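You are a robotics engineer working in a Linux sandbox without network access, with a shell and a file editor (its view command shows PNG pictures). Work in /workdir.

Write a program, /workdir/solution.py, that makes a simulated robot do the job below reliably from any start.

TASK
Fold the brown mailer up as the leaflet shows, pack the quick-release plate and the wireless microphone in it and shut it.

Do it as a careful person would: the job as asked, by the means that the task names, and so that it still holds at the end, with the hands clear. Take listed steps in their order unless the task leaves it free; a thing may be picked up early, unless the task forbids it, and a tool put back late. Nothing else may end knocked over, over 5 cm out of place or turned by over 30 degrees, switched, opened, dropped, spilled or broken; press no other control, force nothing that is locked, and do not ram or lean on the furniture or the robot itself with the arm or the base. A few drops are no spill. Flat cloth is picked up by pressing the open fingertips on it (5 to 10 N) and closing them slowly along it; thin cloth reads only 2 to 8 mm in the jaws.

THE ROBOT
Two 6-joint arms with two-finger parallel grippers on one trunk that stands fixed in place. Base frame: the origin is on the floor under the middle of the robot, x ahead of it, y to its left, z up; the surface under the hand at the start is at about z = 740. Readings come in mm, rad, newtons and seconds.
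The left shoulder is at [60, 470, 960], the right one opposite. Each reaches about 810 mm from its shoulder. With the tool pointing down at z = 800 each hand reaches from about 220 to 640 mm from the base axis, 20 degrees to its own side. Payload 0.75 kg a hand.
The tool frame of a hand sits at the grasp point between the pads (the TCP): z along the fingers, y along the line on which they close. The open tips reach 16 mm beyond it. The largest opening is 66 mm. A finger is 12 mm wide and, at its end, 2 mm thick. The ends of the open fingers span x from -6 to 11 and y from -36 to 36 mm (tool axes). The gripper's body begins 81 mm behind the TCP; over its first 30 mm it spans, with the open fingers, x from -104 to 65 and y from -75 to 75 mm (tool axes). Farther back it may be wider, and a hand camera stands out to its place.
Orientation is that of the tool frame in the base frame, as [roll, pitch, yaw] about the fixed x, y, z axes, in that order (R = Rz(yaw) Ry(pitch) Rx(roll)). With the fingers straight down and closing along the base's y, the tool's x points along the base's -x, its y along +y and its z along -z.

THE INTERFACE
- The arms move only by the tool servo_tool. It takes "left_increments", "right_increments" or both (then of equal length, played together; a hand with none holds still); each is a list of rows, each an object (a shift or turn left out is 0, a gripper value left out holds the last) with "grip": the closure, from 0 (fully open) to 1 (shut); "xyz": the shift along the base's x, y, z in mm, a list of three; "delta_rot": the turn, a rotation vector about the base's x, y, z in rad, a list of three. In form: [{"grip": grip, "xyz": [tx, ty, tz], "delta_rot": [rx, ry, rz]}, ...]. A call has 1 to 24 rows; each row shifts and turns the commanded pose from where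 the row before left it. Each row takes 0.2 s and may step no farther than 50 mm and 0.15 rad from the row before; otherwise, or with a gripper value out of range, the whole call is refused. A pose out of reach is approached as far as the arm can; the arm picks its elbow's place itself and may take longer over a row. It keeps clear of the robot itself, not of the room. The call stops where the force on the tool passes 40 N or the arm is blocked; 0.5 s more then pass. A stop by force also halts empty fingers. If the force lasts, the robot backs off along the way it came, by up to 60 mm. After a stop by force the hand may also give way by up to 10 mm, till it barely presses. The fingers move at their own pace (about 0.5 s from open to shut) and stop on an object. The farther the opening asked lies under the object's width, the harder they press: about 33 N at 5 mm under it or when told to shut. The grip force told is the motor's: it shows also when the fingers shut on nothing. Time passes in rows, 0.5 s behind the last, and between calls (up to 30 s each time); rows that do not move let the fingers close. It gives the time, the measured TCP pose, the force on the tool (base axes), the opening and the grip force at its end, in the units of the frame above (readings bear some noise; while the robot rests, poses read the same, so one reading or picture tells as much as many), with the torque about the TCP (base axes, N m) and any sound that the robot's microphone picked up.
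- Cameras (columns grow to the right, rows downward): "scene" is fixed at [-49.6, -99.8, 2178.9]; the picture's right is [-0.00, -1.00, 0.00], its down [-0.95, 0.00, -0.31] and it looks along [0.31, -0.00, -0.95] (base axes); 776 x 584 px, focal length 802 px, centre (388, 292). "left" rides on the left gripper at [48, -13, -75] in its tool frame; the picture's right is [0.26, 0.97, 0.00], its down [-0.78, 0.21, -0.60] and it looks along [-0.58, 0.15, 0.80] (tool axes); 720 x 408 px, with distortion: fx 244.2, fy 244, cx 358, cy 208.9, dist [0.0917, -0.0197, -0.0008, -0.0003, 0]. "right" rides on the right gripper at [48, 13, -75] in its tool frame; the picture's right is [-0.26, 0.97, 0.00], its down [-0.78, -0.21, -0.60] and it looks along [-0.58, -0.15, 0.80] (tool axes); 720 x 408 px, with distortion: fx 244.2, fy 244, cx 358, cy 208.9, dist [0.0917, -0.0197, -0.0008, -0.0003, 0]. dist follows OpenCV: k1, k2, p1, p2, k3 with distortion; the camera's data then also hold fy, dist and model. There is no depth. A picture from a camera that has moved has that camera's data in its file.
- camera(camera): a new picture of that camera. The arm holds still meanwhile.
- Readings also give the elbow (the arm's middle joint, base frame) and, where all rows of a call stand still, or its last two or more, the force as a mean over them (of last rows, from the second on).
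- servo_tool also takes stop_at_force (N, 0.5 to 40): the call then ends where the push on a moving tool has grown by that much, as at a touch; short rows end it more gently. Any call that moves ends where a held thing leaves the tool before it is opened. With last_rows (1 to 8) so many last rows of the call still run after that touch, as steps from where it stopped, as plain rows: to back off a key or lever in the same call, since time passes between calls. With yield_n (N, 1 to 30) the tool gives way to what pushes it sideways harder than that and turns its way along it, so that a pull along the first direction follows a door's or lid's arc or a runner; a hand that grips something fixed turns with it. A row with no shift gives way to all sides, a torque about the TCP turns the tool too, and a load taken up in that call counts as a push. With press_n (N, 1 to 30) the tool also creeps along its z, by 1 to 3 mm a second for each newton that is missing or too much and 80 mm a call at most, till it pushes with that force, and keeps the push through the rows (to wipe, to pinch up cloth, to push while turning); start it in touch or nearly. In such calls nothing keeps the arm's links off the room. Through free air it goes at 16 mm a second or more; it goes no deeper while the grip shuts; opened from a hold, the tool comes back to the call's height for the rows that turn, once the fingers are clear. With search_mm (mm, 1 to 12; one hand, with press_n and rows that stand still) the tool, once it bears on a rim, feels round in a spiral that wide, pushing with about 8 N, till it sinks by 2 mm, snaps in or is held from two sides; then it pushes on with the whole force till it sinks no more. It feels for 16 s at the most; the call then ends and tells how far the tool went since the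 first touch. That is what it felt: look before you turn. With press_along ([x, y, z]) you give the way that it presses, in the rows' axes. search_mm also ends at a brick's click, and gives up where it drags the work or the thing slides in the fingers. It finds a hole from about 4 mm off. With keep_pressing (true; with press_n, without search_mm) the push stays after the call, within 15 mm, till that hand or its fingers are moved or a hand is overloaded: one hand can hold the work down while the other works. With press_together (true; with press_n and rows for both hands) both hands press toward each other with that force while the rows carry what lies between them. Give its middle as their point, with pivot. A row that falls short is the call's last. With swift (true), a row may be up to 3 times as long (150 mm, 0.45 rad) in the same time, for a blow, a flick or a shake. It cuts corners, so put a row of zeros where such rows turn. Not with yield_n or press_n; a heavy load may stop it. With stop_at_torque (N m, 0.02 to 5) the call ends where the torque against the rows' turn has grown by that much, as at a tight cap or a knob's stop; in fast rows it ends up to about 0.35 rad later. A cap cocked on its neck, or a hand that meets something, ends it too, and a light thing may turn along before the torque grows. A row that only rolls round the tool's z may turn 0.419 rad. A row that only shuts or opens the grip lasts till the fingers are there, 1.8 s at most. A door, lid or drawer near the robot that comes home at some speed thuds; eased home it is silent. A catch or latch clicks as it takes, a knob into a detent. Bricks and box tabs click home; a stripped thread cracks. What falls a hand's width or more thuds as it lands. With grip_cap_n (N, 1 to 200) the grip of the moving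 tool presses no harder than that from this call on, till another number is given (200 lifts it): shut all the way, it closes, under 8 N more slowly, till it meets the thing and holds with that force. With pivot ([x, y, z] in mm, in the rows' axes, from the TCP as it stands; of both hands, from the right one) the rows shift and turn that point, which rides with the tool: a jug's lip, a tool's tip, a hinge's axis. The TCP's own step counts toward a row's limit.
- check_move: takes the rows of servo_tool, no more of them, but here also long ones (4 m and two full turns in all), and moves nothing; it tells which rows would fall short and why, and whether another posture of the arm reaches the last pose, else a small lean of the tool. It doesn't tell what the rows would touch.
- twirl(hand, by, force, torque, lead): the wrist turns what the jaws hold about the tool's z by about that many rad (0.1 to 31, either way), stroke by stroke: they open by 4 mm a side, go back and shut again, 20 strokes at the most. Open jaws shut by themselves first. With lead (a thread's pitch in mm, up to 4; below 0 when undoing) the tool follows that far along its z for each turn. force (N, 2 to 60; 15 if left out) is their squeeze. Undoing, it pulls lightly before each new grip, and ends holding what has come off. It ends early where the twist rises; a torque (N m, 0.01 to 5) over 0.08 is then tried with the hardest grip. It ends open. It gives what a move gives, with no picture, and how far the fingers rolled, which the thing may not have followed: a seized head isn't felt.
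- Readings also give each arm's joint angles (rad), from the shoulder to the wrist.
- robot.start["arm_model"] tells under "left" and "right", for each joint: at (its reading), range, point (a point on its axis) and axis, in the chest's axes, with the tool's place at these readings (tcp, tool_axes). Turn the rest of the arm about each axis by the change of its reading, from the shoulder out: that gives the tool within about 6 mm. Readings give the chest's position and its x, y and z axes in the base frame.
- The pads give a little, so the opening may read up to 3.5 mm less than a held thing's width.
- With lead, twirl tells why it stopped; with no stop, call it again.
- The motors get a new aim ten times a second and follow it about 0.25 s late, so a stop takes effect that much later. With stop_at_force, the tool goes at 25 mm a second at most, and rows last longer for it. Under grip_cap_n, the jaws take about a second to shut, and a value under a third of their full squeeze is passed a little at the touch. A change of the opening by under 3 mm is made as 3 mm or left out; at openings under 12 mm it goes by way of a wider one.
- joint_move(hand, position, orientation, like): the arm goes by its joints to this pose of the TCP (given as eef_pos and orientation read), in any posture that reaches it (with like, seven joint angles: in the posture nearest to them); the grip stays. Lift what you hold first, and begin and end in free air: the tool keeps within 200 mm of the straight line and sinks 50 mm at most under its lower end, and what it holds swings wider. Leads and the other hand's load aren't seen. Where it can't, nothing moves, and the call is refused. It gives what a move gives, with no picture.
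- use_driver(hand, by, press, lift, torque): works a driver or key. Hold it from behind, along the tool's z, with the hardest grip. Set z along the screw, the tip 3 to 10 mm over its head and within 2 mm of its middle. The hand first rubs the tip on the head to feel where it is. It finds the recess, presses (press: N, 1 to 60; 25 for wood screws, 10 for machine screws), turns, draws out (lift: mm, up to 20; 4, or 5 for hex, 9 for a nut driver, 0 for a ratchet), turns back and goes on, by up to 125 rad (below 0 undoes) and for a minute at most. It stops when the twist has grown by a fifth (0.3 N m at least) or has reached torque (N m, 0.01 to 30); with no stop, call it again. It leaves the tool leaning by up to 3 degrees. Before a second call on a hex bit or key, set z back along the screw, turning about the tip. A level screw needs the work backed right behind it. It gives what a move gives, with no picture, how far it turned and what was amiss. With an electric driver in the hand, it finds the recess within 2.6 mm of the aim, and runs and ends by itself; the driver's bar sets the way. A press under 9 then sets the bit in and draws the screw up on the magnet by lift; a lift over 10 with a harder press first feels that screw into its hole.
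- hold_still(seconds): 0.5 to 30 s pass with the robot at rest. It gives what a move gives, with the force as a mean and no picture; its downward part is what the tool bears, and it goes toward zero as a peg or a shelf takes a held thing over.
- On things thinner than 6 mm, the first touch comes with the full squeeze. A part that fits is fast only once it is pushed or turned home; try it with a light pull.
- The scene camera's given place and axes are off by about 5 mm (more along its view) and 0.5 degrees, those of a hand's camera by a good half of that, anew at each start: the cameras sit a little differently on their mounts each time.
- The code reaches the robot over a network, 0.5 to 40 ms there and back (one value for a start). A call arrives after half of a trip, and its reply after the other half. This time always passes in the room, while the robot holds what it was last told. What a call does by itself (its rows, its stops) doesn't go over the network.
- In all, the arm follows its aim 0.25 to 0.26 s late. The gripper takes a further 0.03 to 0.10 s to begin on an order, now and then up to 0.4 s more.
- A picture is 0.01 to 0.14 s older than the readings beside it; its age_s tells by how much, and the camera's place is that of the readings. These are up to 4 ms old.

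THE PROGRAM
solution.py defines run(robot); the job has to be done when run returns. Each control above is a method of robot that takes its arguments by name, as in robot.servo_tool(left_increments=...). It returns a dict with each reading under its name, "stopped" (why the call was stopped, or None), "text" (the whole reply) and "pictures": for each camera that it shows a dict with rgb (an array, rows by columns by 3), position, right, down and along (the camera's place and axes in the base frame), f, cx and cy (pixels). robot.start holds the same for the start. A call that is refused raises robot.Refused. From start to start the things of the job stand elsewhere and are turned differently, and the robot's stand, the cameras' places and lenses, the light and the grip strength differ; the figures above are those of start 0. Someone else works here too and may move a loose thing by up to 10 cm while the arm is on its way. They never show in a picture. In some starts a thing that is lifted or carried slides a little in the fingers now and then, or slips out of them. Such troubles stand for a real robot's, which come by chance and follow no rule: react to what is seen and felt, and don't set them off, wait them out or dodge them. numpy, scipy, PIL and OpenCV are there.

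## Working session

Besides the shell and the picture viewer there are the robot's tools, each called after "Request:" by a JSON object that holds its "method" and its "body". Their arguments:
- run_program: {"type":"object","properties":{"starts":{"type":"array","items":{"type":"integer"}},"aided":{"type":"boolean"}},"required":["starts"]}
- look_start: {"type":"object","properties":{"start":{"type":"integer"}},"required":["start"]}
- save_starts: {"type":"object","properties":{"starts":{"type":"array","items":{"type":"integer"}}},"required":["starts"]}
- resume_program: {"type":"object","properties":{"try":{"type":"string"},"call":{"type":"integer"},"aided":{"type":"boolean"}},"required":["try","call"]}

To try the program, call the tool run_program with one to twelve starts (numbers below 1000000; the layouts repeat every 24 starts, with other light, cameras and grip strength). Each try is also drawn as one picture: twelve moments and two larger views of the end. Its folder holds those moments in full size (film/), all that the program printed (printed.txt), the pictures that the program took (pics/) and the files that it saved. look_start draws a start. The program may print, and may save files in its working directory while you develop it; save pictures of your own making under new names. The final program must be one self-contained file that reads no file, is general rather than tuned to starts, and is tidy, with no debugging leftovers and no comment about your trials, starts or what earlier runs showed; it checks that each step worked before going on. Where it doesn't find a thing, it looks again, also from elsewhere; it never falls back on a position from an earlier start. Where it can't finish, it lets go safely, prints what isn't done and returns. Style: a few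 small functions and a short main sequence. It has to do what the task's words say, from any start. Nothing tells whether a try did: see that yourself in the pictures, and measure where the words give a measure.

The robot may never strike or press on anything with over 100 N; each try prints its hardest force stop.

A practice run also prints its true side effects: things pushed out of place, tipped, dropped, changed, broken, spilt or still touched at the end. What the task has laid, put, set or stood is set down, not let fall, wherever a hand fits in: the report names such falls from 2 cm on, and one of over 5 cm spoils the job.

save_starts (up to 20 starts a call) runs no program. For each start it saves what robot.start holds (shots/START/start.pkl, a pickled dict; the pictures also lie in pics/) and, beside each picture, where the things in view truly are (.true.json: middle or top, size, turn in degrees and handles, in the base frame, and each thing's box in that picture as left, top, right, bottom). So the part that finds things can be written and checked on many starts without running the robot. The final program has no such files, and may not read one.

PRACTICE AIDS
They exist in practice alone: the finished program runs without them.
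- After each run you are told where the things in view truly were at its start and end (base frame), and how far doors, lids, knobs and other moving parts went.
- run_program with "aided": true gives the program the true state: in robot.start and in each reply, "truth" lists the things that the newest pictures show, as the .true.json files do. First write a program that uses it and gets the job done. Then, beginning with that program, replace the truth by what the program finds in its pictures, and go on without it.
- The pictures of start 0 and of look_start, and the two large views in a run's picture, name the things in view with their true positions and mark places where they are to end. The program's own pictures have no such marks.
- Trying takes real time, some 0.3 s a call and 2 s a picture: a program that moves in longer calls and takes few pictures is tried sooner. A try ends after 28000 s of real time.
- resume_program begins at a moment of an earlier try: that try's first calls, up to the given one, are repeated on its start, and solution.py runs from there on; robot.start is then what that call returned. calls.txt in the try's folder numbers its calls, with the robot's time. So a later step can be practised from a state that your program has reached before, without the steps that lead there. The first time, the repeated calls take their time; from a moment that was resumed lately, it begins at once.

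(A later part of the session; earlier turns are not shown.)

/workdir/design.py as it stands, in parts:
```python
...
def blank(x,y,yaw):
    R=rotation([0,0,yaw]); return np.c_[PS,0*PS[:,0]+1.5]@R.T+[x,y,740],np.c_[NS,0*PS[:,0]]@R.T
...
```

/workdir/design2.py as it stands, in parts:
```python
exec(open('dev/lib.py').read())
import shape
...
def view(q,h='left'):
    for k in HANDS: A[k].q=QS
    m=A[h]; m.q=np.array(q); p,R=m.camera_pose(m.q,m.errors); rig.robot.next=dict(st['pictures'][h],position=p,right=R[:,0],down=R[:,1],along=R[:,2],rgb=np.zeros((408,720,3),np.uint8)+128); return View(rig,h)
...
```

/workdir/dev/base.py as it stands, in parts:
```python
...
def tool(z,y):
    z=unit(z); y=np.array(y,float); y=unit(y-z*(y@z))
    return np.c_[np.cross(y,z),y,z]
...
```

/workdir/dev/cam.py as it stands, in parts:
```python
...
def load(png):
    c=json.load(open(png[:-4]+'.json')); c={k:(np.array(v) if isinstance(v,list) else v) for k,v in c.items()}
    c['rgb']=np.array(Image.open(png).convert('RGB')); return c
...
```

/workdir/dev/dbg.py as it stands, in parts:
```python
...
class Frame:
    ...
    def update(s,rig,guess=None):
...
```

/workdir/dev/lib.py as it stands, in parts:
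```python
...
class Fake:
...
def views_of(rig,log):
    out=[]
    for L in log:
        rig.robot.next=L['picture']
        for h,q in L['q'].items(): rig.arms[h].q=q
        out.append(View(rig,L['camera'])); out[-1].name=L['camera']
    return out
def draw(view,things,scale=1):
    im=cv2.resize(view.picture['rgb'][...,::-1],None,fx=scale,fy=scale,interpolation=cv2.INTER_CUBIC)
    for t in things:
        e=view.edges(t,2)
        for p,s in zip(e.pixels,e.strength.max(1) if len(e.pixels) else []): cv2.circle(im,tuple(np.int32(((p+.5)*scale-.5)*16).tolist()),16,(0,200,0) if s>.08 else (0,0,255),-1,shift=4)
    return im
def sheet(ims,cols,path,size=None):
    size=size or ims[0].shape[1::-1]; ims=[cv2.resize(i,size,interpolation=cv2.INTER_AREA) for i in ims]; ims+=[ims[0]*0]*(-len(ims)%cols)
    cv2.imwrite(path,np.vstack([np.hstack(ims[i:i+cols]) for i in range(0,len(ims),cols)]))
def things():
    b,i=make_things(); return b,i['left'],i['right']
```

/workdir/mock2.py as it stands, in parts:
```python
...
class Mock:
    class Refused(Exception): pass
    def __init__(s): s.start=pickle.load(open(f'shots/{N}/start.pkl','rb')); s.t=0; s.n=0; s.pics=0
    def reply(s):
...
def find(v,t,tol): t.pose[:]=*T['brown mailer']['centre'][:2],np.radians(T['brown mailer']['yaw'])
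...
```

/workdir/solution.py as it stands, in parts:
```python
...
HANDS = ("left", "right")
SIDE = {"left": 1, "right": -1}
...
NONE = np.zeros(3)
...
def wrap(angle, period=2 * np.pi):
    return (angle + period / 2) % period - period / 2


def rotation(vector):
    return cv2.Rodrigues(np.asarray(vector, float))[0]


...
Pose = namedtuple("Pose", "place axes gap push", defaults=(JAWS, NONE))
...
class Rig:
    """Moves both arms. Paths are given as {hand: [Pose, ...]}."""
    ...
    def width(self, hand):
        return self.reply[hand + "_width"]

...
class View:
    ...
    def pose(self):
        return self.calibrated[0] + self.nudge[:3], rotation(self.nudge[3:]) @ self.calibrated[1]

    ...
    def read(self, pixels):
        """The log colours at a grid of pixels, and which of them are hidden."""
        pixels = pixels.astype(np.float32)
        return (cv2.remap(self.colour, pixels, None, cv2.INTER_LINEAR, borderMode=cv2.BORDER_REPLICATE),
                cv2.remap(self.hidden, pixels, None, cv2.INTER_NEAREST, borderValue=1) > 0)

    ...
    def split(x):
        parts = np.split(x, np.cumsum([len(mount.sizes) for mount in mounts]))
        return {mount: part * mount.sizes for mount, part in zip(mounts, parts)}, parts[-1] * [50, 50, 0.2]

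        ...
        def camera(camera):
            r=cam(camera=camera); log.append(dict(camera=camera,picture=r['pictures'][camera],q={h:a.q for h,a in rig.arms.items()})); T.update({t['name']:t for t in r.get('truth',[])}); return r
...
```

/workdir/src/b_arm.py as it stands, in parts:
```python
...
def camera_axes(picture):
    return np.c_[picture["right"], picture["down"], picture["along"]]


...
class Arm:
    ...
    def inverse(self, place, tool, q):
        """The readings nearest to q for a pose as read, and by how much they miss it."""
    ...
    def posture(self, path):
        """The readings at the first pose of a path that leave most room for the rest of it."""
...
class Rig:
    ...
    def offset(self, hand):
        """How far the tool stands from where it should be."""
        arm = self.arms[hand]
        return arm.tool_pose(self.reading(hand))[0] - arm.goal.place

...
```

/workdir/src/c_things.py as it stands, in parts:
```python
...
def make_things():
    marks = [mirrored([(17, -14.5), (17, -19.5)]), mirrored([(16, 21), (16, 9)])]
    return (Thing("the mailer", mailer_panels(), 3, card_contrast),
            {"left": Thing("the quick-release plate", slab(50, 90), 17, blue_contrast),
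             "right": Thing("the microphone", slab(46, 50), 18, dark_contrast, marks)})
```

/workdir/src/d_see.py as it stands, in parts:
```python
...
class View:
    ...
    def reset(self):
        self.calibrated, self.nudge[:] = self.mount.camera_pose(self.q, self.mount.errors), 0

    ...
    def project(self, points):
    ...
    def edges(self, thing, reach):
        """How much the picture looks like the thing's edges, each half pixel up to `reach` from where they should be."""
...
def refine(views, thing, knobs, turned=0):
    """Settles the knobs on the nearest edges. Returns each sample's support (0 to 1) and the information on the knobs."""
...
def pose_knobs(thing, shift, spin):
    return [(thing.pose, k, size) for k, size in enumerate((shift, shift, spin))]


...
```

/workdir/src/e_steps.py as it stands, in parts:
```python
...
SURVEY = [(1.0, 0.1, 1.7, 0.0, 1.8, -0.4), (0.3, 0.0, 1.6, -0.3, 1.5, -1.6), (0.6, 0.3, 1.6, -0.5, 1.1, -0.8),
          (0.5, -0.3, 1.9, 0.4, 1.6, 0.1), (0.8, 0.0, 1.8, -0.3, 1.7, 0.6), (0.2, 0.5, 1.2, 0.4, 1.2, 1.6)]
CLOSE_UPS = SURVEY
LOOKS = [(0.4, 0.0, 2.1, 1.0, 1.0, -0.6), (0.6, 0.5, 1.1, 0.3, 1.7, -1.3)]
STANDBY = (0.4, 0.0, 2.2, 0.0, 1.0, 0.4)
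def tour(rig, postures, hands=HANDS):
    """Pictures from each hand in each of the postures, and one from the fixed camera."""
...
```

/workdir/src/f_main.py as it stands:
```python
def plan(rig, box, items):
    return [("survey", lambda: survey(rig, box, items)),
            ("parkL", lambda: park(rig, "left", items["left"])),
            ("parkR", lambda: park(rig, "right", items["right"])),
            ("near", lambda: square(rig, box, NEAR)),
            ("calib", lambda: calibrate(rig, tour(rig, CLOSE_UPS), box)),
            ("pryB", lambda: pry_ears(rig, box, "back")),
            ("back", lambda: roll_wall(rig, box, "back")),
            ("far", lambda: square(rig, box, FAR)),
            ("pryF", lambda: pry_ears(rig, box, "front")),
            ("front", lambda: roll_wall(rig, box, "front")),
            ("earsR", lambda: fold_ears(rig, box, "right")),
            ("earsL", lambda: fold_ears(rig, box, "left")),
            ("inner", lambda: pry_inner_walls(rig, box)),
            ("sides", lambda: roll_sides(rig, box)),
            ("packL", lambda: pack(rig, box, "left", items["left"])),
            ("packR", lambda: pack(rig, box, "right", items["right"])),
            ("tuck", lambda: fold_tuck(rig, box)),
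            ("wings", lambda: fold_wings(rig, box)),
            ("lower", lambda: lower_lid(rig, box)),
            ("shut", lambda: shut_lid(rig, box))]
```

```bash
cd /workdir && python3 - <<'E'
p='src/e_steps.py'; s=open(p).read()
s=s.replace("CLOSE_UPS = SURVEY\n","""CLOSE_UPS = [(0.4, 0.8, 1.3, 0.8, 1.7, -1.9), (0.2, 0.5, 2.3, 1.3, 1.3, -2.5), (0.6, 0.5, 1.9, 1.8, 0.4, -1.9),
             (0.2, -0.1, 2.8, 2.0, 0.5, -1.9), (0.2, 0.5, 2.6, 1.9, 1.6, -0.9), (1.1, 0.5, 1.3, 0.3, 1.3, 1.6),
             (0.6, 0.9, 0.6, 0.7, 1.3, 2.4), (1.2, 0.3, 1.7, -1.0, 1.1, -0.6)]
""")
open(p,'w').write(s)
p='src/f_main.py'; s=open(p).read()
s=s.replace('tour(rig, CLOSE_UPS)','tour(rig, LOOKS + CLOSE_UPS)')
open(p,'w').write(s)
E
cat > dev/tru.py <<'E'
TN={'front':'front wall','back':'back wall','lid':'lid','tuck':'tuck flap'}; SH={'front':'F','back':'B','lid':'L','tuck':'T'}
for _h in HANDS:
    for _a,_b,_c in (('front ear','front ear','fe'),('back ear','back ear','be'),('wing','lid wing','w'),('outer','outer wall','o'),('top','wall top','t'),('inner','inner wall','i')): TN[f'{_h} {_a}']=f'{_h} {_b}'; SH[f'{_h} {_a}']=_h[0]+_c
def true_folds(T): return {n:T['brown mailer '+m]['now'] for n,m in TN.items() if 'brown mailer '+m in T}
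def true_pose(T):
    piv={'back wall':(0,61.5),'front wall':(0,-61.5),'left outer wall':(-98.2,0),'right outer wall':(98.2,0)}; A=[];B=[]; F=true_folds(T)
    for k,v in piv.items():
        if 'brown mailer '+k in T: A.append(complex(*v)); B.append(complex(*T['brown mailer '+k]['pivot'][:2]))
    for h,s in SIDE.items():
        if abs(F.get(h+' outer',9))<1:
            for k,u in (('wall top',161.3),('inner wall',168)):
                if f'brown mailer {h} {k}' in T: A.append(-s*u); B.append(complex(*T[f'brown mailer {h} {k}']['pivot'][:2]))
    if 'brown mailer' in T: A.append(0); B.append(complex(*T['brown mailer']['centre'][:2]))
    if len(A)<2: return None
    A=np.array(A);B=np.array(B); r=np.sum((B-B.mean())*np.conj(A-A.mean())); r/=abs(r); c=B.mean()-r*A.mean()
    return np.array([c.real,c.imag,np.angle(r)])
def gauged(G,p): return np.r_[rotation(G[2]*Z)[:2,:2]@(p[:2]-[350,0])+[350,0]+G[:2],p[2]+G[2]]
def gauge(est,p):
    a=wrap(est[2]-p[2]); return np.r_[est[:2]-gauged(np.r_[0,0,a],p)[:2],a]
def perr(a,b,per=2*np.pi): return '[%.1f %.1f %.1f]'%(*(a-b)[:2],np.degrees(wrap((a-b)[2],per)))
def fstr(F,est=None): return ' '.join(f"{SH[n]}{v:.0f}"+(f"({est[n]:.0f})" if est and abs(est[n]-v)>3.5 else '') for n,v in F.items() if abs(v)>.5 or est and abs(est[n])>3.5)
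E
cat > dev/hook.py <<'E'
import pickle,copy,traceback,time
class Spy:
    def __init__(s,robot): s.robot=robot; s.n=0; s.start=robot.start; s.Refused=robot.Refused; s.T={}; s.pic=0; s.t=0
    def __getattr__(s,k):
        def g(**a):
            s.n+=1; r=getattr(s.robot,k)(**a); s.t=r.get('time',s.t)
            if k=='camera': s.T.update({t['name']:t for t in r.get('truth',[])}); s.pic+=1
            else: s.T={}if k=='servo_tool' else s.T
            if r.get('stopped') or r.get('heard'): log('   !',s.n,(r.get('stopped') or '')[:70],r.get('heard') or '')
            return r
        return g
LOG=open('log.txt','w'); REC=[]; ST=dict(G=np.zeros(3),step='')
def log(*a): print(*a,file=LOG,flush=True)
def state(rig): return dict(errors={h:a.errors.copy() for h,a in rig.arms.items()},rise={h:a.rise for h,a in rig.arms.items()},post=rig.post.errors.copy(),certainty=rig.certainty)
_View=View
class View(_View):
    def __init__(s,rig,camera):
        super().__init__(rig,camera); s.rec=dict(camera=camera,q={h:a.q for h,a in rig.arms.items()},pic=rig.robot.pic)
def record(kind,views,thing,**k):
    REC.append(dict(kind=kind,step=ST['step'],views=[v.rec for v in views],name=thing.name,pose=thing.pose.copy(),folds=dict(thing.folds),T=dict(RIG.robot.T),G=ST['G'].copy(),**state(RIG),**k)); pickle.dump(REC,open('rec.pkl','wb'))
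_track=track
def track(views,box,*a,**k):
    record('track',views,box,args=copy.deepcopy(a)); t=time.process_time(); r=_track(views,box,*a,**k); t=time.process_time()-t; T=RIG.robot.T; p=true_pose(T) if T else None
    if p is None: log('  look %.2f'%r,box.pose.round(2),fstr(box.folds)); return r
    F=true_folds(T); g=gauged(ST['G'],p); b=T.get('brown mailer',{})
    log('  look %.2f %.1fs'%(r,t),'at (%.0f %.0f %.1f)'%(*p[:2],np.degrees(p[2])),'tilt%s'%b['tilt'] if b.get('tilt') else '','err',perr(box.pose,g),fstr(F,box.folds))
    if FALLBACK:
        if ST.get('cal') and np.abs([*(box.pose-g)[:2],150*wrap((box.pose-g)[2])]).max()>4: box.pose[:]=g; log('   pose from truth')
        for n,v in F.items():
            if abs(box.folds[n]-v)>8: box.folds[n]=v
    return r
_calibrate=calibrate
def calibrate(rig,views,blank):
    record('cal',views,blank); t=time.process_time(); r=_calibrate(rig,views,blank); p=true_pose(rig.robot.T) if rig.robot.T else None
    if p is not None: ST['G']=gauge(blank.pose,p)
    ST['cal']=len(views)>15; log('  cal',len(r),'/',len(views),'gauge',perr(ST['G'],NONE),'%.0fs'%(time.process_time()-t)); return r
def item_err(item):
    t=RIG.robot.T.get(item.name[4:].replace('micro','wireless micro'))
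    return 'at %s err '%t['centre']+perr(item.pose,gauged(ST['G'],np.r_[t['centre'][:2],np.radians(t['yaw'])]),np.pi) if t else ''
_locate=locate
def locate(views,item):
    record('locate',views,item); r=_locate(views,item); log('  locate',item.name[4:9],'%.2f'%r,item_err(item)); return r
_peer=peer
def peer(rig,hand,item,*a):
    r=_peer(rig,hand,item,*a); log('  peer',r,item_err(item)); return r
_touch=Rig.touch
def touch(s,paths):
    b={h:s.arms[h].rise for h in paths}; _touch(s,paths); log('   touch',*['%.1f(%+.1f)'%(s.arms[h].rise,s.arms[h].rise-b[h]) for h in paths])
Rig.touch=touch
_move=Rig.move
def move(s,paths,*a,**k):
    try: return _move(s,paths,*a,**k)
    finally:
        f=sys._getframe(1)
        if f.f_code.co_name=='go': f=f.f_back
        w=f.f_code.co_name
        if w not in('enter','rest','touch','peer'):
            extra=''
            if ST['step'] in WATCH:
                r=s.robot.camera(camera='scene'); T=s.robot.T; b=T.get('brown mailer',{}); extra=f"{b.get('centre')} {b.get('yaw')} {b.get('tilt') or ''} "+fstr(true_folds(T))
            log('    .',s.robot.n,w,*[f"{h[0]}{np.round(s.offset(h)).astype(int).tolist()}{'w%.1f'%s.width(h) if abs(s.width(h)-s.arms[h].goal.gap)>1 else ''}".replace(' ','') for h in paths],extra)
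import sys
Rig.move=move
def run(robot):
    global RIG
    box,items=make_things(); spy=Spy(robot); first=0
    if CK:
        D=pickle.load(open('/workdir/runs/'+CK,'rb')); spy.start=D['start']; RIG=rig=Rig(spy); rig.reply=robot.start; spy.n=D['n']; ST.update(D['ST']); first=D['i']+1; rig.certainty=D['certainty']; rig.post.errors=D['post']
        for h,a in rig.arms.items(): a.__dict__.update(D['arms'][h]); a.goal=Pose(*a.goal)
        for t,(p,f) in zip([box,*items.values()],D['things']): t.pose[:]=p; t.folds.update(f)
    else: RIG=rig=Rig(spy)
    start=dict(spy.start,pictures={c:dict(p,rgb=None) for c,p in spy.start['pictures'].items()}); pickle.dump(start,open('start.pkl','wb'))
    for i,(name,f) in enumerate(plan(rig,box,items)):
        if i<first: continue
        ST['step']=name; log('#',name,'call',spy.n,'t',spy.t)
        try: f()
        except Exception as e: log('FAIL',name,traceback.format_exc() if not isinstance(e,Snag) else e); print('FAIL',name,str(e)[:80]); spy.camera(camera='scene'); log(fstr(true_folds(spy.T))); return
        pickle.dump(dict(start=start,n=spy.n,i=i,ST=ST,certainty=rig.certainty,post=rig.post.errors,arms={h:dict(a.__dict__,goal=tuple(a.goal)) for h,a in rig.arms.items()},things=[(t.pose,t.folds) for t in [box,*items.values()]]),open(name+'.pkl','wb'))
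        if name==STOP: break
    log('END call',spy.n,'t',spy.t)
E
cat > mk.sh <<'E'
# usage: mk.sh STOP [CK] [WATCH steps]
(cat src/[a-f]_*.py dev/tru.py dev/hook.py; echo "FALLBACK=${FB:-True}; STOP='$1'; CK='$2'; WATCH='$3'.split()") > solution.py; python3 -c "import solution"
E
sh mk.sh earsL "" ""
```

```text
(no output)
```

Request:
{"method": "run_program", "body": {"starts": [0,6,9,14], "aided": true}}

```text
start 0: the program ran to its end; ended at 55 s after 44 calls; force stops 0; side effects: none; picture: runs/067_start0/film.png
truly, at the start (base frame, mm): brown mailer middle [332.0, -108.0, 741.0], turned -110.0 degrees; quick-release plate middle [480.0, 315.0, 748.0], turned 138.0 degrees; brown mailer inside top [336.0, -109.0, 743.0], turned -110.0 degrees; wireless microphone middle [400.0, -347.0, 749.0], turned 119.0 degrees; brown mailer left wall top middle [390.0, 47.0, 741.0], turned to 0.0 degrees (shut 90.0, open 0.0); brown mailer left inner wall middle [402.0, 79.0, 741.0], turned to 0.0 degrees (shut 90.0, open 0.0); brown mailer left outer wall middle [378.0, 14.0, 741.0], turned to 0.0 degrees (shut 90.0, open 0.0); brown mailer left front ear middle [289.0, 39.0, 741.0], turned to -0.0 degrees (shut 90.0, open 0.0); brown mailer right back ear middle [376.0, -254.0, 741.0], turned to 0.0 degrees (shut 90.0, open 0.0); brown mailer right wall top middle [275.0, -262.0, 741.0], turned to 0.0 degrees (shut 90.0, open 0.0); brown mailer right inner wall middle [263.0, -295.0, 741.0], turned to 0.0 degrees (shut 90.0, open 0.0); brown mailer right outer wall middle [287.0, -230.0, 741.0], turned to 0.0 degrees (shut 90.0, open 0.0); brown mailer left back ear middle [461.0, -25.0, 741.0], turned to 0.0 degrees (shut 90.0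, open 0.0); brown mailer right lid wing middle [468.0, -276.0, 741.0], turned to 0.0 degrees (shut 90.0, open 0.0); brown mailer front wall middle [245.0, -76.0, 741.0], turned to 0.0 degrees (shut 90.0, open 0.0); brown mailer back wall middle [420.0, -140.0, 741.0], turned to -0.0 degrees (shut 90.0, open 0.0)
truly, at the end (base frame, mm): brown mailer middle [332.0, -108.0, 741.0], turned -110.0 degrees; quick-release plate middle [395.0, 434.0, 748.0], turned 147.0 degrees; brown mailer inside top [336.0, -109.0, 743.0], turned -110.0 degrees; wireless microphone middle [400.0, -347.0, 749.0], turned 119.0 degrees; brown mailer right inner wall middle [263.0, -295.0, 741.0], turned to 0.0 degrees (shut 90.0, open 0.0); brown mailer right wall top middle [275.0, -262.0, 741.0], turned to 0.0 degrees (shut 90.0, open 0.0); brown mailer right back ear middle [376.0, -254.0, 741.0], turned to 0.0 degrees (shut 90.0, open 0.0); brown mailer right outer wall middle [287.0, -230.0, 741.0], turned to 0.0 degrees (shut 90.0, open 0.0); brown mailer right lid wing middle [468.0, -276.0, 741.0], turned to 0.0 degrees (shut 90.0, open 0.0); brown mailer right front ear middle [204.0, -191.0, 741.0], turned to -0.0 degrees (shut 90.0, open 0.0); brown mailer back wall middle [420.0, -140.0, 741.0], turned to -0.0 degrees (shut 90.0, open 0.0); brown mailer lid middle [505.0, -172.0, 741.0], turned to -0.0 degrees (shut 90.0, open 0.0); brown mailer left inner wall middle [402.0, 79.0, 741.0], turned to 0.0 degrees (shut 90.0, open 0.0); brown mailer front wall middle [245.0, -76.0, 741.0], turned to 0.0 degrees (shut 90.0, open 0.0); brown mailer tuck flap middle [588.0, -202.0, 741.0], turned to -0.0 degrees (shut 90.0, open 0.0); brown mailer left wall top middle [390.0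, 47.0, 741.0], turned to 0.0 degrees (shut 90.0, open 0.0)
truly, parts that move: brown mailer left wall top turns from 90 (shut) to 0 (open) degrees: 0 at the start, 0 to 0 on the way, 0 at the end; brown mailer left inner wall turns from 90 (shut) to 0 (open) degrees: 0 at the start, 0 to 0 on the way, 0 at the end; brown mailer left outer wall turns from 90 (shut) to 0 (open) degrees: 0 at the start, 0 to 0 on the way, 0 at the end; brown mailer left front ear turns from 90 (shut) to 0 (open) degrees: -0 at the start, -0 to -0 on the way, -0 at the end; brown mailer right back ear turns from 90 (shut) to 0 (open) degrees: 0 at the start, 0 to 0 on the way, 0 at the end; brown mailer right wall top turns from 90 (shut) to 0 (open) degrees: 0 at the start, 0 to 0 on the way, 0 at the end; brown mailer right inner wall turns from 90 (shut) to 0 (open) degrees: 0 at the start, 0 to 0 on the way, 0 at the end; brown mailer right outer wall turns from 90 (shut) to 0 (open) degrees: 0 at the start, 0 to 0 on the way, 0 at the end
FAIL parkR the microphone is out of reach

start 6: the program ran to its end; ended at 360 s after 235 calls; force stops 0; side effects: none; picture: runs/067_start6/film.png
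truly, at the start (base frame, mm): brown mailer middle [397.0, 168.0, 741.0], turned -79.0 degrees; quick-release plate middle [612.0, 410.0, 748.0], turned 121.0 degrees; brown mailer inside top [401.0, 169.0, 743.0], turned -79.0 degrees; wireless microphone middle [491.0, -298.0, 749.0], turned 47.0 degrees; brown mailer left back ear middle [464.0, 306.0, 741.0], turned to 0.0 degrees (shut 90.0, open 0.0); brown mailer left outer wall middle [372.0, 296.0, 741.0], turned to 0.0 degrees (shut 90.0, open 0.0); brown mailer left wall top middle [365.0, 330.0, 741.0], turned to 0.0 degrees (shut 90.0, open 0.0); brown mailer left inner wall middle [359.0, 364.0, 741.0], turned to 0.0 degrees (shut 90.0, open 0.0); brown mailer left lid wing middle [558.0, 312.0, 741.0], turned to 0.0 degrees (shut 90.0, open 0.0); brown mailer back wall middle [489.0, 186.0, 741.0], turned to -0.0 degrees (shut 90.0, open 0.0); brown mailer lid middle [578.0, 204.0, 741.0], turned to -0.0 degrees (shut 90.0, open 0.0); brown mailer left front ear middle [284.0, 270.0, 741.0], turned to -0.0 degrees (shut 90.0, open 0.0); brown mailer right front ear middle [331.0, 30.0, 741.0], turned to -0.0 degrees (shut 90.0, open 0.0); brown mailer front wall middle [306.0, 150.0, 741.0], turned to 0.0 degrees (shut 90.0, open 0.0); brown mailer right inner wall middle [436.0, -27.0, 741.0], turned to 0.0 degrees (shut 90.0, open 0.0); brown mailer tuck flap middle [664.0, 221.0, 741.0], turned to -0.0 degrees (shut 90.0, open 0.0)
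truly, at the end (base frame, mm): brown mailer middle [409.0, 0.0, 742.0], turned -90.0 degrees; quick-release plate middle [401.0, 432.0, 748.0], turned 144.0 degrees; brown mailer inside top [413.0, 0.0, 743.0], turned -90.0 degrees; wireless microphone middle [392.0, -431.0, 749.0], turned 32.0 degrees; brown mailer right front ear middle [317.0, -115.0, 760.0], turned to 43.0 degrees (shut 90.0, open 0.0); brown mailer left front ear middle [318.0, 115.0, 761.0], turned to 44.8 degrees (shut 90.0, open 0.0); brown mailer right outer wall middle [409.0, -130.0, 742.0], turned to -0.0 degrees (shut 90.0, open 0.0); brown mailer left outer wall middle [410.0, 130.0, 742.0], turned to -0.0 degrees (shut 90.0, open 0.0); brown mailer right wall top middle [409.0, -165.0, 742.0], turned to 0.6 degrees (shut 90.0, open 0.0); brown mailer left wall top middle [410.0, 165.0, 742.0], turned to 0.5 degrees (shut 90.0, open 0.0); brown mailer right inner wall middle [409.0, -199.0, 742.0], turned to -0.0 degrees (shut 90.0, open 0.0); brown mailer left inner wall middle [410.0, 199.0, 742.0], turned to -0.0 degrees (shut 90.0, open 0.0); brown mailer front wall middle [316.0, 0.0, 742.0], turned to -0.0 degrees (shut 90.0, open 0.0); brown mailer right back ear middle [486.0, -123.0, 768.0], turned to 1.2 degrees (shut 90.0, open 0.0); brown mailer left back ear middle [486.0, 122.0, 768.0], turned to 1.8 degrees (shut 90.0, open 0.0); brown mailer back wall middle [487.0, 0.0, 768.0], turned to 58.3 degrees (shut 90.0, open 0.0)
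truly, parts that move: brown mailer left back ear turns from 90 (shut) to 0 (open) degrees: 0 at the start, -17.2 to 95.2 on the way, 1.8 at the end; brown mailer left outer wall turns from 90 (shut) to 0 (open) degrees: 0 at the start, -0.1 to 0 on the way, -0 at the end; brown mailer left wall top turns from 90 (shut) to 0 (open) degrees: 0 at the start, 0 to 0.5 on the way, 0.5 at the end; brown mailer left inner wall turns from 90 (shut) to 0 (open) degrees: 0 at the start, 0 to 0 on the way, -0 at the end; brown mailer left lid wing turns from 90 (shut) to 0 (open) degrees: 0 at the start, 0 to 0.1 on the way, 0.1 at the end; brown mailer back wall turns from 90 (shut) to 0 (open) degrees: -0 at the start, -0.1 to 139 on the way, 58.3 at the end; brown mailer lid turns from 90 (shut) to 0 (open) degrees: -0 at the start, -0.4 to 0.4 on the way, -0.4 at the end; brown mailer left front ear turns from 90 (shut) to 0 (open) degrees: -0 at the start, -0 to 93.6 on the way, 44.8 at the end
FAIL front left hand out of reach, approached as far as the arm can

start 9: the program ran to its end; ended at 55 s after 44 calls; force stops 0; side effects: none; picture: runs/067_start9/film.png
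truly, at the start (base frame, mm): brown mailer middle [364.0, -14.0, 741.0], turned -54.0 degrees; quick-release plate middle [484.0, 354.0, 748.0], turned -145.0 degrees; brown mailer inside top [367.0, -12.0, 743.0], turned -54.0 degrees; wireless microphone middle [557.0, -250.0, 749.0], turned -14.0 degrees; brown mailer left back ear middle [367.0, 139.0, 741.0], turned to 0.0 degrees (shut 90.0, open 0.0); brown mailer left wall top middle [268.0, 120.0, 741.0], turned to 0.0 degrees (shut 90.0, open 0.0); brown mailer left outer wall middle [288.0, 92.0, 741.0], turned to 0.0 degrees (shut 90.0, open 0.0); brown mailer left inner wall middle [248.0, 148.0, 741.0], turned to 0.0 degrees (shut 90.0, open 0.0); brown mailer left lid wing middle [450.0, 184.0, 741.0], turned to 0.0 degrees (shut 90.0, open 0.0); brown mailer left front ear middle [218.0, 32.0, 741.0], turned to -0.0 degrees (shut 90.0, open 0.0); brown mailer back wall middle [439.0, 40.0, 741.0], turned to -0.0 degrees (shut 90.0, open 0.0); brown mailer lid middle [514.0, 93.0, 741.0], turned to -0.0 degrees (shut 90.0, open 0.0); brown mailer front wall middle [288.0, -68.0, 741.0], turned to 0.0 degrees (shut 90.0, open 0.0); brown mailer tuck flap middle [585.0, 145.0, 741.0], turned to -0.0 degrees (shut 90.0, open 0.0); brown mailer right back ear middle [510.0, -60.0, 741.0], turned to 0.0 degrees (shut 90.0, open 0.0); brown mailer right outer wall middle [439.0, -120.0, 741.0], turned to 0.0 degrees (shut 90.0, open 0.0)
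truly, at the end (base frame, mm): brown mailer middle [364.0, -14.0, 741.0], turned -54.0 degrees; quick-release plate middle [388.0, 431.0, 748.0], turned 148.0 degrees; brown mailer inside top [367.0, -12.0, 743.0], turned -54.0 degrees; wireless microphone middle [557.0, -250.0, 749.0], turned -14.0 degrees; brown mailer right front ear middle [360.0, -167.0, 741.0], turned to -0.0 degrees (shut 90.0, open 0.0); brown mailer left lid wing middle [450.0, 184.0, 741.0], turned to 0.0 degrees (shut 90.0, open 0.0); brown mailer left back ear middle [367.0, 139.0, 741.0], turned to 0.0 degrees (shut 90.0, open 0.0); brown mailer left inner wall middle [248.0, 148.0, 741.0], turned to 0.0 degrees (shut 90.0, open 0.0); brown mailer right inner wall middle [480.0, -176.0, 741.0], turned to 0.0 degrees (shut 90.0, open 0.0); brown mailer left wall top middle [268.0, 120.0, 741.0], turned to 0.0 degrees (shut 90.0, open 0.0); brown mailer right wall top middle [460.0, -148.0, 741.0], turned to 0.0 degrees (shut 90.0, open 0.0); brown mailer right outer wall middle [439.0, -120.0, 741.0], turned to 0.0 degrees (shut 90.0, open 0.0); brown mailer left outer wall middle [288.0, 92.0, 741.0], turned to 0.0 degrees (shut 90.0, open 0.0); brown mailer front wall middle [288.0, -68.0, 741.0], turned to 0.0 degrees (shut 90.0, open 0.0); brown mailer lid middle [514.0, 93.0, 741.0], turned to -0.0 degrees (shut 90.0, open 0.0); brown mailer back wall middle [439.0, 40.0, 741.0], turned to -0.0 degrees (shut 90.0, open 0.0)
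truly, parts that move: brown mailer left back ear turns from 90 (shut) to 0 (open) degrees: 0 at the start, 0 to 0 on the way, 0 at the end; brown mailer left wall top turns from 90 (shut) to 0 (open) degrees: 0 at the start, 0 to 0 on the way, 0 at the end; brown mailer left outer wall turns from 90 (shut) to 0 (open) degrees: 0 at the start, 0 to 0 on the way, 0 at the end; brown mailer left inner wall turns from 90 (shut) to 0 (open) degrees: 0 at the start, 0 to 0 on the way, 0 at the end; brown mailer left lid wing turns from 90 (shut) to 0 (open) degrees: 0 at the start, 0 to 0 on the way, 0 at the end; brown mailer left front ear turns from 90 (shut) to 0 (open) degrees: -0 at the start, -0 to -0 on the way, -0 at the end; brown mailer back wall turns from 90 (shut) to 0 (open) degrees: -0 at the start, -0 to -0 on the way, -0 at the end; brown mailer lid turns from 90 (shut) to 0 (open) degrees: -0 at the start, -0 to -0 on the way, -0 at the end
FAIL parkR the microphone is out of reach

start 14: the program ran to its end; ended at 530 s after 352 calls; force stops 0; side effects: none; picture: runs/067_start14/film.png
truly, at the start (base frame, mm): brown mailer middle [396.0, -49.0, 741.0], turned 56.0 degrees; quick-release plate middle [394.0, 257.0, 748.0], turned 61.0 degrees; brown mailer inside top [393.0, -47.0, 743.0], turned 56.0 degrees; wireless microphone middle [299.0, -385.0, 749.0], turned -87.0 degrees; brown mailer right back ear middle [390.0, 104.0, 741.0], turned to 0.0 degrees (shut 90.0, open 0.0); brown mailer back wall middle [319.0, 4.0, 741.0], turned to -0.0 degrees (shut 90.0, open 0.0); brown mailer right lid wing middle [306.0, 147.0, 741.0], turned to 0.0 degrees (shut 90.0, open 0.0); brown mailer lid middle [244.0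, 55.0, 741.0], turned to -0.0 degrees (shut 90.0, open 0.0); brown mailer right outer wall middle [470.0, 58.0, 741.0], turned to 0.0 degrees (shut 90.0, open 0.0); brown mailer right wall top middle [489.0, 87.0, 741.0], turned to 0.0 degrees (shut 90.0, open 0.0); brown mailer right inner wall middle [509.0, 115.0, 741.0], turned to 0.0 degrees (shut 90.0, open 0.0); brown mailer tuck flap middle [172.0, 105.0, 741.0], turned to -0.0 degrees (shut 90.0, open 0.0); brown mailer left back ear middle [252.0, -98.0, 741.0], turned to 0.0 degrees (shut 90.0, open 0.0); brown mailer left lid wing middle [181.0, -36.0, 741.0], turned to 0.0 degrees (shut 90.0, open 0.0); brown mailer right front ear middle [541.0, 0.0, 741.0], turned to -0.0 degrees (shut 90.0, open 0.0); brown mailer front wall middle [473.0, -101.0, 741.0], turned to 0.0 degrees (shut 90.0, open 0.0)
truly, at the end (base frame, mm): brown mailer middle [412.0, 74.0, 742.0], turned -58.0 degrees; quick-release plate middle [434.0, 341.0, 748.0], turned 63.0 degrees; brown mailer inside top [415.0, 76.0, 743.0], turned -58.0 degrees; wireless microphone middle [398.0, -433.0, 749.0], turned 33.0 degrees; brown mailer left inner wall middle [305.0, 242.0, 742.0], turned to 0.0 degrees (shut 90.0, open 0.0); brown mailer left wall top middle [324.0, 213.0, 742.0], turned to 0.2 degrees (shut 90.0, open 0.0); brown mailer left back ear middle [424.0, 227.0, 742.0], turned to 0.1 degrees (shut 90.0, open 0.0); brown mailer left outer wall middle [342.0, 184.0, 742.0], turned to 0.0 degrees (shut 90.0, open 0.0); brown mailer left front ear middle [269.0, 128.0, 742.0], turned to 0.1 degrees (shut 90.0, open 0.0); leaflet middle [601.0, -459.0, 873.0], turned -85.0 degrees; brown mailer back wall middle [491.0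, 124.0, 742.0], turned to -0.0 degrees (shut 90.0, open 0.0); brown mailer right front ear middle [400.0, -78.0, 742.0], turned to 0.1 degrees (shut 90.0, open 0.0); brown mailer lid middle [568.0, 173.0, 742.0], turned to 0.0 degrees (shut 90.0, open 0.0); brown mailer right inner wall middle [519.0, -94.0, 742.0], turned to 0.2 degrees (shut 90.0, open 0.0); brown mailer front wall middle [334.0, 25.0, 742.0], turned to 0.1 degrees (shut 90.0, open 0.0); brown mailer right wall top middle [500.0, -65.0, 741.0], turned to -0.1 degrees (shut 90.0, open 0.0)
truly, parts that move: brown mailer right back ear turns from 90 (shut) to 0 (open) degrees: 0 at the start, 0 to 0.3 on the way, 0.3 at the end; brown mailer back wall turns from 90 (shut) to 0 (open) degrees: -0 at the start, -0.1 to -0 on the way, -0 at the end; brown mailer right lid wing turns from 90 (shut) to 0 (open) degrees: 0 at the start, -0.1 to 0.4 on the way, 0.4 at the end; brown mailer lid turns from 90 (shut) to 0 (open) degrees: -0 at the start, -0 to 0.1 on the way, 0 at the end; brown mailer right outer wall turns from 90 (shut) to 0 (open) degrees: 0 at the start, -0.1 to 0 on the way, -0 at the end; brown mailer right wall top turns from 90 (shut) to 0 (open) degrees: 0 at the start, -0.2 to 0 on the way, -0.1 at the end; brown mailer right inner wall turns from 90 (shut) to 0 (open) degrees: 0 at the start, 0 to 0.2 on the way, 0.2 at the end; brown mailer tuck flap turns from 90 (shut) to 0 (open) degrees: -0 at the start, -0 to 0.3 on the way, 0.3 at the end
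FAIL far the mailer does not slide into place
```

```bash
cd /workdir && for s in 0 6 9 14; do echo "== $s"; grep -v '^    \.' runs/067_start$s/log.txt | cut -c1-170; done
```

```text
== 0
# survey call 0 t 0
  cal 11 / 13 gauge [2.4 -1.8 0.1] 3s
  locate quick 0.57 at [480.0, 315.0, 748.0] err [0.5 -2.0 0.2]
  locate micro 0.16 at [400.0, -347.0, 749.0] err [101.9 678.8 -18.9]
# parkL call 28 t 25.5
  peer 0.5235630633013681 at [480.0, 315.0, 748.0] err [-0.2 -2.0 0.2]
# parkR call 43 t 55.2
FAIL parkR the microphone is out of reach

== 6
# survey call 0 t 0
  cal 11 / 13 gauge [3.8 0.2 0.7] 3s
  locate quick 0.51 at [612.0, 410.0, 748.0] err [0.4 -1.2 -0.2]
  locate micro 0.39 at [491.0, -298.0, 749.0] err [1.9 1.6 -0.2]
# parkL call 28 t 25.8
  peer 0.46358756463562806 at [612.0, 410.0, 748.0] err [0.4 -1.7 -0.0]
# parkR call 43 t 56.5
  peer 0.31326695238560576 at [491.0, -298.0, 749.0] err [-0.2 -1.7 0.9]
# near call 58 t 76.4
   touch 0.1(+0.1) -3.7(-3.7)
  look 0.12 0.6s at (339 21 -77.4)  err [-27.7 9.4 -8.0] B-0(7) li-0(-7)
   touch -0.4(-0.5) -2.7(+1.1)
  look 0.74 0.7s at (344 -9 -81.4)  err [0.7 0.2 -0.0] rt1
   touch -0.2(+0.2) -2.4(+0.2)
  look 0.70 0.7s at (319 -2 -88.9)  err [1.1 0.1 -0.1] rt1
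# calib call 110 t 162.2
  cal 14 / 21 gauge [5.5 0.6 0.7] 4s
# pryB call 153 t 206.3
   touch -1.0(-0.8) -1.0(+1.5)
  look 0.63 2.4s at (322 1 -88.9)  err [0.0 0.3 0.1] lbe46 rbe42 rt1
# back call 172 t 239.4
  look 0.43 5.1s at (324 2 -89.2)  err [0.2 -0.4 0.0] lbe1 rbe1 rt1
# far call 193 t 284.7
   touch -1.3(-0.3) -0.8(+0.2)
  look 0.51 0.6s at (410 -1 -90.0)  err [-0.0 -0.2 -0.2] F1 T-0(4) lbe2 rbe1 rt1
# pryF call 211 t 317.4
   touch -0.9(+0.4) -0.8(+0.0)
  look 0.47 3.1s at (409 -0 -90.2)  err [-0.4 -0.0 -0.0] T-0(5) lfe45 lbe2 rfe43 rbe1 rt1
# front call 230 t 346.6
FAIL front left hand out of reach, approached as far as the arm can
B58 lfe45 lbe2 rfe43 rbe1 rt1
== 9
# survey call 0 t 0
  cal 11 / 13 gauge [6.6 -2.6 -0.3] 3s
  locate quick 0.38 at [484.0, 354.0, 748.0] err [2.4 -1.2 0.6]
  locate micro 0.25 at [557.0, -250.0, 749.0] err [-81.1 612.3 -41.7]
# parkL call 28 t 25.3
  peer 0.3000853333533398 at [484.0, 354.0, 748.0] err [0.5 1.3 -0.5]
# parkR call 43 t 54.6
FAIL parkR the microphone is out of reach

== 14
# survey call 0 t 0
  cal 8 / 13 gauge [5.1 -2.1 -0.5] 3s
  locate quick 0.39 at [394.0, 257.0, 748.0] err [1.0 -3.9 0.9]
  locate micro 0.39 at [299.0, -385.0, 749.0] err [3.3 1.6 0.6]
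# parkL call 28 t 25.4
  peer 0.32773137711603 at [373.0, 249.0, 748.0] err [20.8 5.2 -0.8]
# parkR call 43 t 54.4
  peer 0.27599158409622015 at [299.0, -385.0, 749.0] err [2.9 2.4 0.5]
# near call 58 t 74.8
   touch -4.0(-4.0) -2.5(-2.5)
  look 0.08 0.6s at (387 -17 27.4)  err [-4.0 -15.7 -14.6] lbe0(-9) lo0(-4)
   touch -5.7(-1.7) -2.6(-0.0)
  look 0.07 0.7s at (384 -9 4.8)  err [-4.9 -1.8 -23.3] F0(-6) ro0(4)
   touch -5.9(-0.2) -2.7(-0.1)
  look 0.05 0.7s at (352 -1 -22.7)  err [-6.3 -25.9 -27.9] F-0(-4) li0(-6) ro-0(8)
   touch -5.6(+0.3) -2.4(+0.3)
  look 0.06 0.8s at (341 13 -52.7)  err [-26.0 -25.1 -35.0] F-0(-4) li0(-8) rbe0(-7)
   touch -6.0(-0.4) -2.1(+0.4)
  look 0.06 0.6s at (342 24 -53.5)  err [-29.0 -21.7 -35.5] F0(-8) T0(-5) li0(-13) rbe0(-7)
# calib call 147 t 219.2
  cal 0 / 21 gauge [-39.3 -24.0 -36.0] 3s
# pryB call 190 t 263.2
   touch -3.0(+3.0) 0.0(+2.1)
  look 0.07 3.1s at (342 26 -53.6)  err [-4.1 7.8 0.5] F0(-11) B-0(-5) lbe0(6)
   pose from truth
# back call 209 t 295.5
  look 0.07 4.7s at (342 26 -53.6)  err [-4.2 19.6 0.5] B-0(103) lfe0(-4)
   pose from truth
# far call 230 t 341.2
   touch -5.8(-2.8) -2.0(-2.0)
  look 0.09 0.7s at (436 24 -54.0)  err [-7.7 38.8 -0.4] rbe0(10)
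   pose from truth
   touch -6.1(-0.3) -4.9(-3.0)
  look 0.09 0.8s at (447 68 -60.4)  err [-43.7 9.5 6.0] F0(-4) lfe0(4) rfe-0(5)
   pose from truth
   touch -6.1(+0.0) -5.3(-0.4)
  look 0.09 0.8s at (426 87 -60.5)  err [-38.0 -19.5 6.0] F0(-4) lfe0(4) rfe0(8)
   pose from truth
   touch -6.0(+0.0) -5.0(+0.3)
  look 0.09 0.7s at (415 83 -59.2)  err [-25.5 -22.6 4.8] B-0(4) lfe0(6) lo0(-6) li0(-4)
   pose from truth
   touch -5.9(+0.1) -5.2(-0.3)
  look 0.08 0.7s at (411 81 -58.7)  err [-22.0 -24.6 4.5] F0(-4) B-0(6) L0(-5) lfe0(6) lo0(-6) li0(-4) rfe0(4) rbe0(9)
   pose from truth
   touch -6.1(-0.2) -5.0(+0.2)
  look 0.08 0.6s at (411 77 -58.1)  err [-19.3 -21.7 3.9] F0(-4) B-0(8) L0(-7) lfe0(6) lo0(-8) li0(-4) rfe0(7) rbe0(5)
   pose from truth
   touch -6.1(-0.0) -5.0(-0.0)
  look 0.08 0.5s at (412 74 -57.6)  err [-17.4 -19.0 3.3] B-0(9) L0(-8) lfe0(7) lo0(-4) rfe0(9) rbe0(7)
   pose from truth
FAIL far the mailer does not slide into place
```

```bash
cd /workdir && cat >> dev/lib.py <<'E'
exec(open('/workdir/dev/tru.py').read()); import cam
class Run:
    def __init__(s,name):
        s.name=name; s.dir=d='/workdir/runs/'+name; s.rec=pickle.load(open(d+'/rec.pkl','rb')); s.start=pickle.load(open(d+'/start.pkl','rb')); s.files=[f for f in sorted(glob.glob(d+'/pics/*.png'),key=lambda f:int(f.split('/')[-1].split('_')[0])) if '/000_' not in f]
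    def load(s,r):
        """rig, views, thing (as before the fit), true pose in the gauge, true folds"""
        if isinstance(r,int): r=s.rec[r]
        rig=Rig(Fake(s.start)); rig.post.errors=r['post'].copy(); rig.certainty=r['certainty']
        for h,a in rig.arms.items(): a.errors=r['errors'][h].copy(); a.rise=r['rise'][h]
        V=views_of(rig,[dict(v,picture=cam.load(s.files[v['pic']-1])) for v in r['views']]); th=[t for t in things() if t.name==r['name']][0]; th.pose[:]=r['pose']; th.folds.update(r['folds']); T=r['T']
        if 'mailer' in th.name: p=true_pose(T)
        else: t=T.get(th.name[4:].replace('micro','wireless micro')); p=t and np.r_[t['centre'][:2],np.radians(t['yaw'])]
        return rig,V,th,None if p is None else gauged(r['G'],p),true_folds(T)
    def of(s,*kinds): return [r for r in s.rec if r['kind'] in kinds]
def crop(view,thing,size=60,scale=3,dots=True):
    im=draw(view,[thing] if dots else [],scale); c=np.int32(view.project(np.r_[thing.pose[:2],749][None])[0]*scale); s=size*scale
    return cv2.getRectSubPix(im,(2*s,2*s),(float(c[0]),float(c[1])))
E
cat > t15.py <<'E'
exec(open('dev/lib.py').read())
ims=[]
for n in ('067_start0','067_start9'):
    R=Run(n); rig,V,th,p,_=R.load(R.of('locate')[1]); th.pose[:]=p
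    print(n,[ (v.name[0],len(e.pixels),round(float(np.minimum(e.strength.max(1),.25).mean()),2)) for v in V for e in [v.edges(th,3)] if len(e.pixels)])
    w=refine(V,th,pose_knobs(th,3,.05))[0]; print(w.sum()/(len(w)+10),perr(th.pose,p))
    ims+=[crop(v,th,30,4) for v in V if len(v.edges(th,3).pixels)>10][:6]; ims+=[ims[0]*0]*(-len(ims)%6)
    print(find(V,th,6),th.pose)
sheet(ims,6,'v/a.png',(210,210))
E
python3 t15.py; grep -A8 '# front' runs/067_start6/log.txt; grep -A12 '# parkL' runs/067_start14/log.txt
```

```text
067_start0 [('r', 48, 0.18), ('r', 48, 0.19), ('r', 19, 0.24), ('r', 40, 0.18)]
0.32164106334921805 [0.7 1.3 -0.4]
0.1854744 [512.  328.    0.2]
067_start9 [('l', 9, 0.25), ('l', 5, 0.25), ('r', 39, 0.21), ('r', 48, 0.22), ('r', 48, 0.21), ('r', 7, 0.25), ('r', 48, 0.23), ('s', 48, 0.23)]
0.4757872937621216 [0.1 0.2 0.2]
0.18823516 [482.  358.    1.9]
# front call 230 t 346.6
    . 234 roll_wall l[0,0,0] r[0,0,0] 
FAIL front left hand out of reach, approached as far as the arm can
B58 lfe45 lbe2 rfe43 rbe1 rt1
# parkL call 28 t 25.4
  peer 0.32773137711603 at [373.0, 249.0, 748.0] err [20.8 5.2 -0.8]
    . 37 take l[0,0,4] 
    . 38 take l[-3,1,-3] 
    . 39 park l[-2,1,-2] 
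    . 40 park l[-1,0,-2] 
    . 41 park l[0,-2,-1] 
    . 42 park l[0,1,-2] 
# parkR call 43 t 54.4
  peer 0.27599158409622015 at [299.0, -385.0, 749.0] err [2.9 2.4 0.5]
    . 52 take r[0,1,0] 
    . 53 take r[-4,0,-3]w45.1 
    . 54 park r[-2,1,0]w45.1 
```

View /workdir/v/a.png

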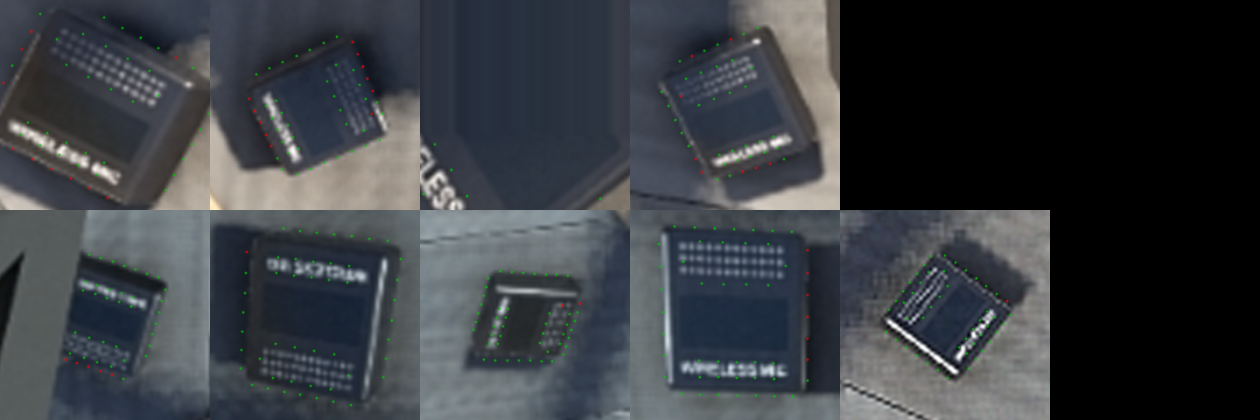

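```bash
cd /workdir && cat > t15.py <<'E'
exec(open('dev/lib.py').read())
R=Run('067_start14'); r=R.of('locate')[0]; q=r['views'][0]['q']; r=dict(r,views=[dict(camera='left',q=q,pic=k) for k in (14,15,16)])
rig,V,th,p,_=R.load(r)
for v in V:
    a=rig.arms['left']; tool=camera_axes(v.picture)@a.lens[1].T; v.q=a.posture([Pose(*(lambda p,R:(p,R))(v.picture['position']-tool@a.lens[0],tool))]*2); v.q=a.inverse(v.picture['position']-tool@a.lens[0],tool,v.q)[0]; v.reset()
th.pose[:]=p
sheet([draw(v,[th]) for v in V],3,'v/a.png',(432,245)); print(R.files[13:16])
E
python3 t15.py; sed -n 28,44p runs/067_start14/calls.txt | tr '\n' ';'; ls runs/067_start14/film
```

```text
['/workdir/runs/067_start14/pics/037_left.png', '/workdir/runs/067_start14/pics/039_left.png', '/workdir/runs/067_start14/pics/041_left.png']
28 25.4 s camera;29 35.2 s joint_move;30 36.4 s servo_tool;31 37.1 s servo_tool;32 37.1 s camera;33 38.5 s servo_tool;34 38.5 s camera;35 39.7 s servo_tool;36 39.7 s camera;37 41.1 s servo_tool;38 42.9 s servo_tool;39 43.6 s servo_tool;40 47.6 s servo_tool;41 49.9 s servo_tool;42 52.9 s servo_tool;43 54.4 s servo_tool;44 55.4 s joint_move;00_0s.png
01_35s.png
02_70s.png
03_108s.png
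04_144s.png
05_193s.png
06_279s.png
07_360s.png
08_427s.png
09_478s.png
10_504s.png
11_530s.png
```

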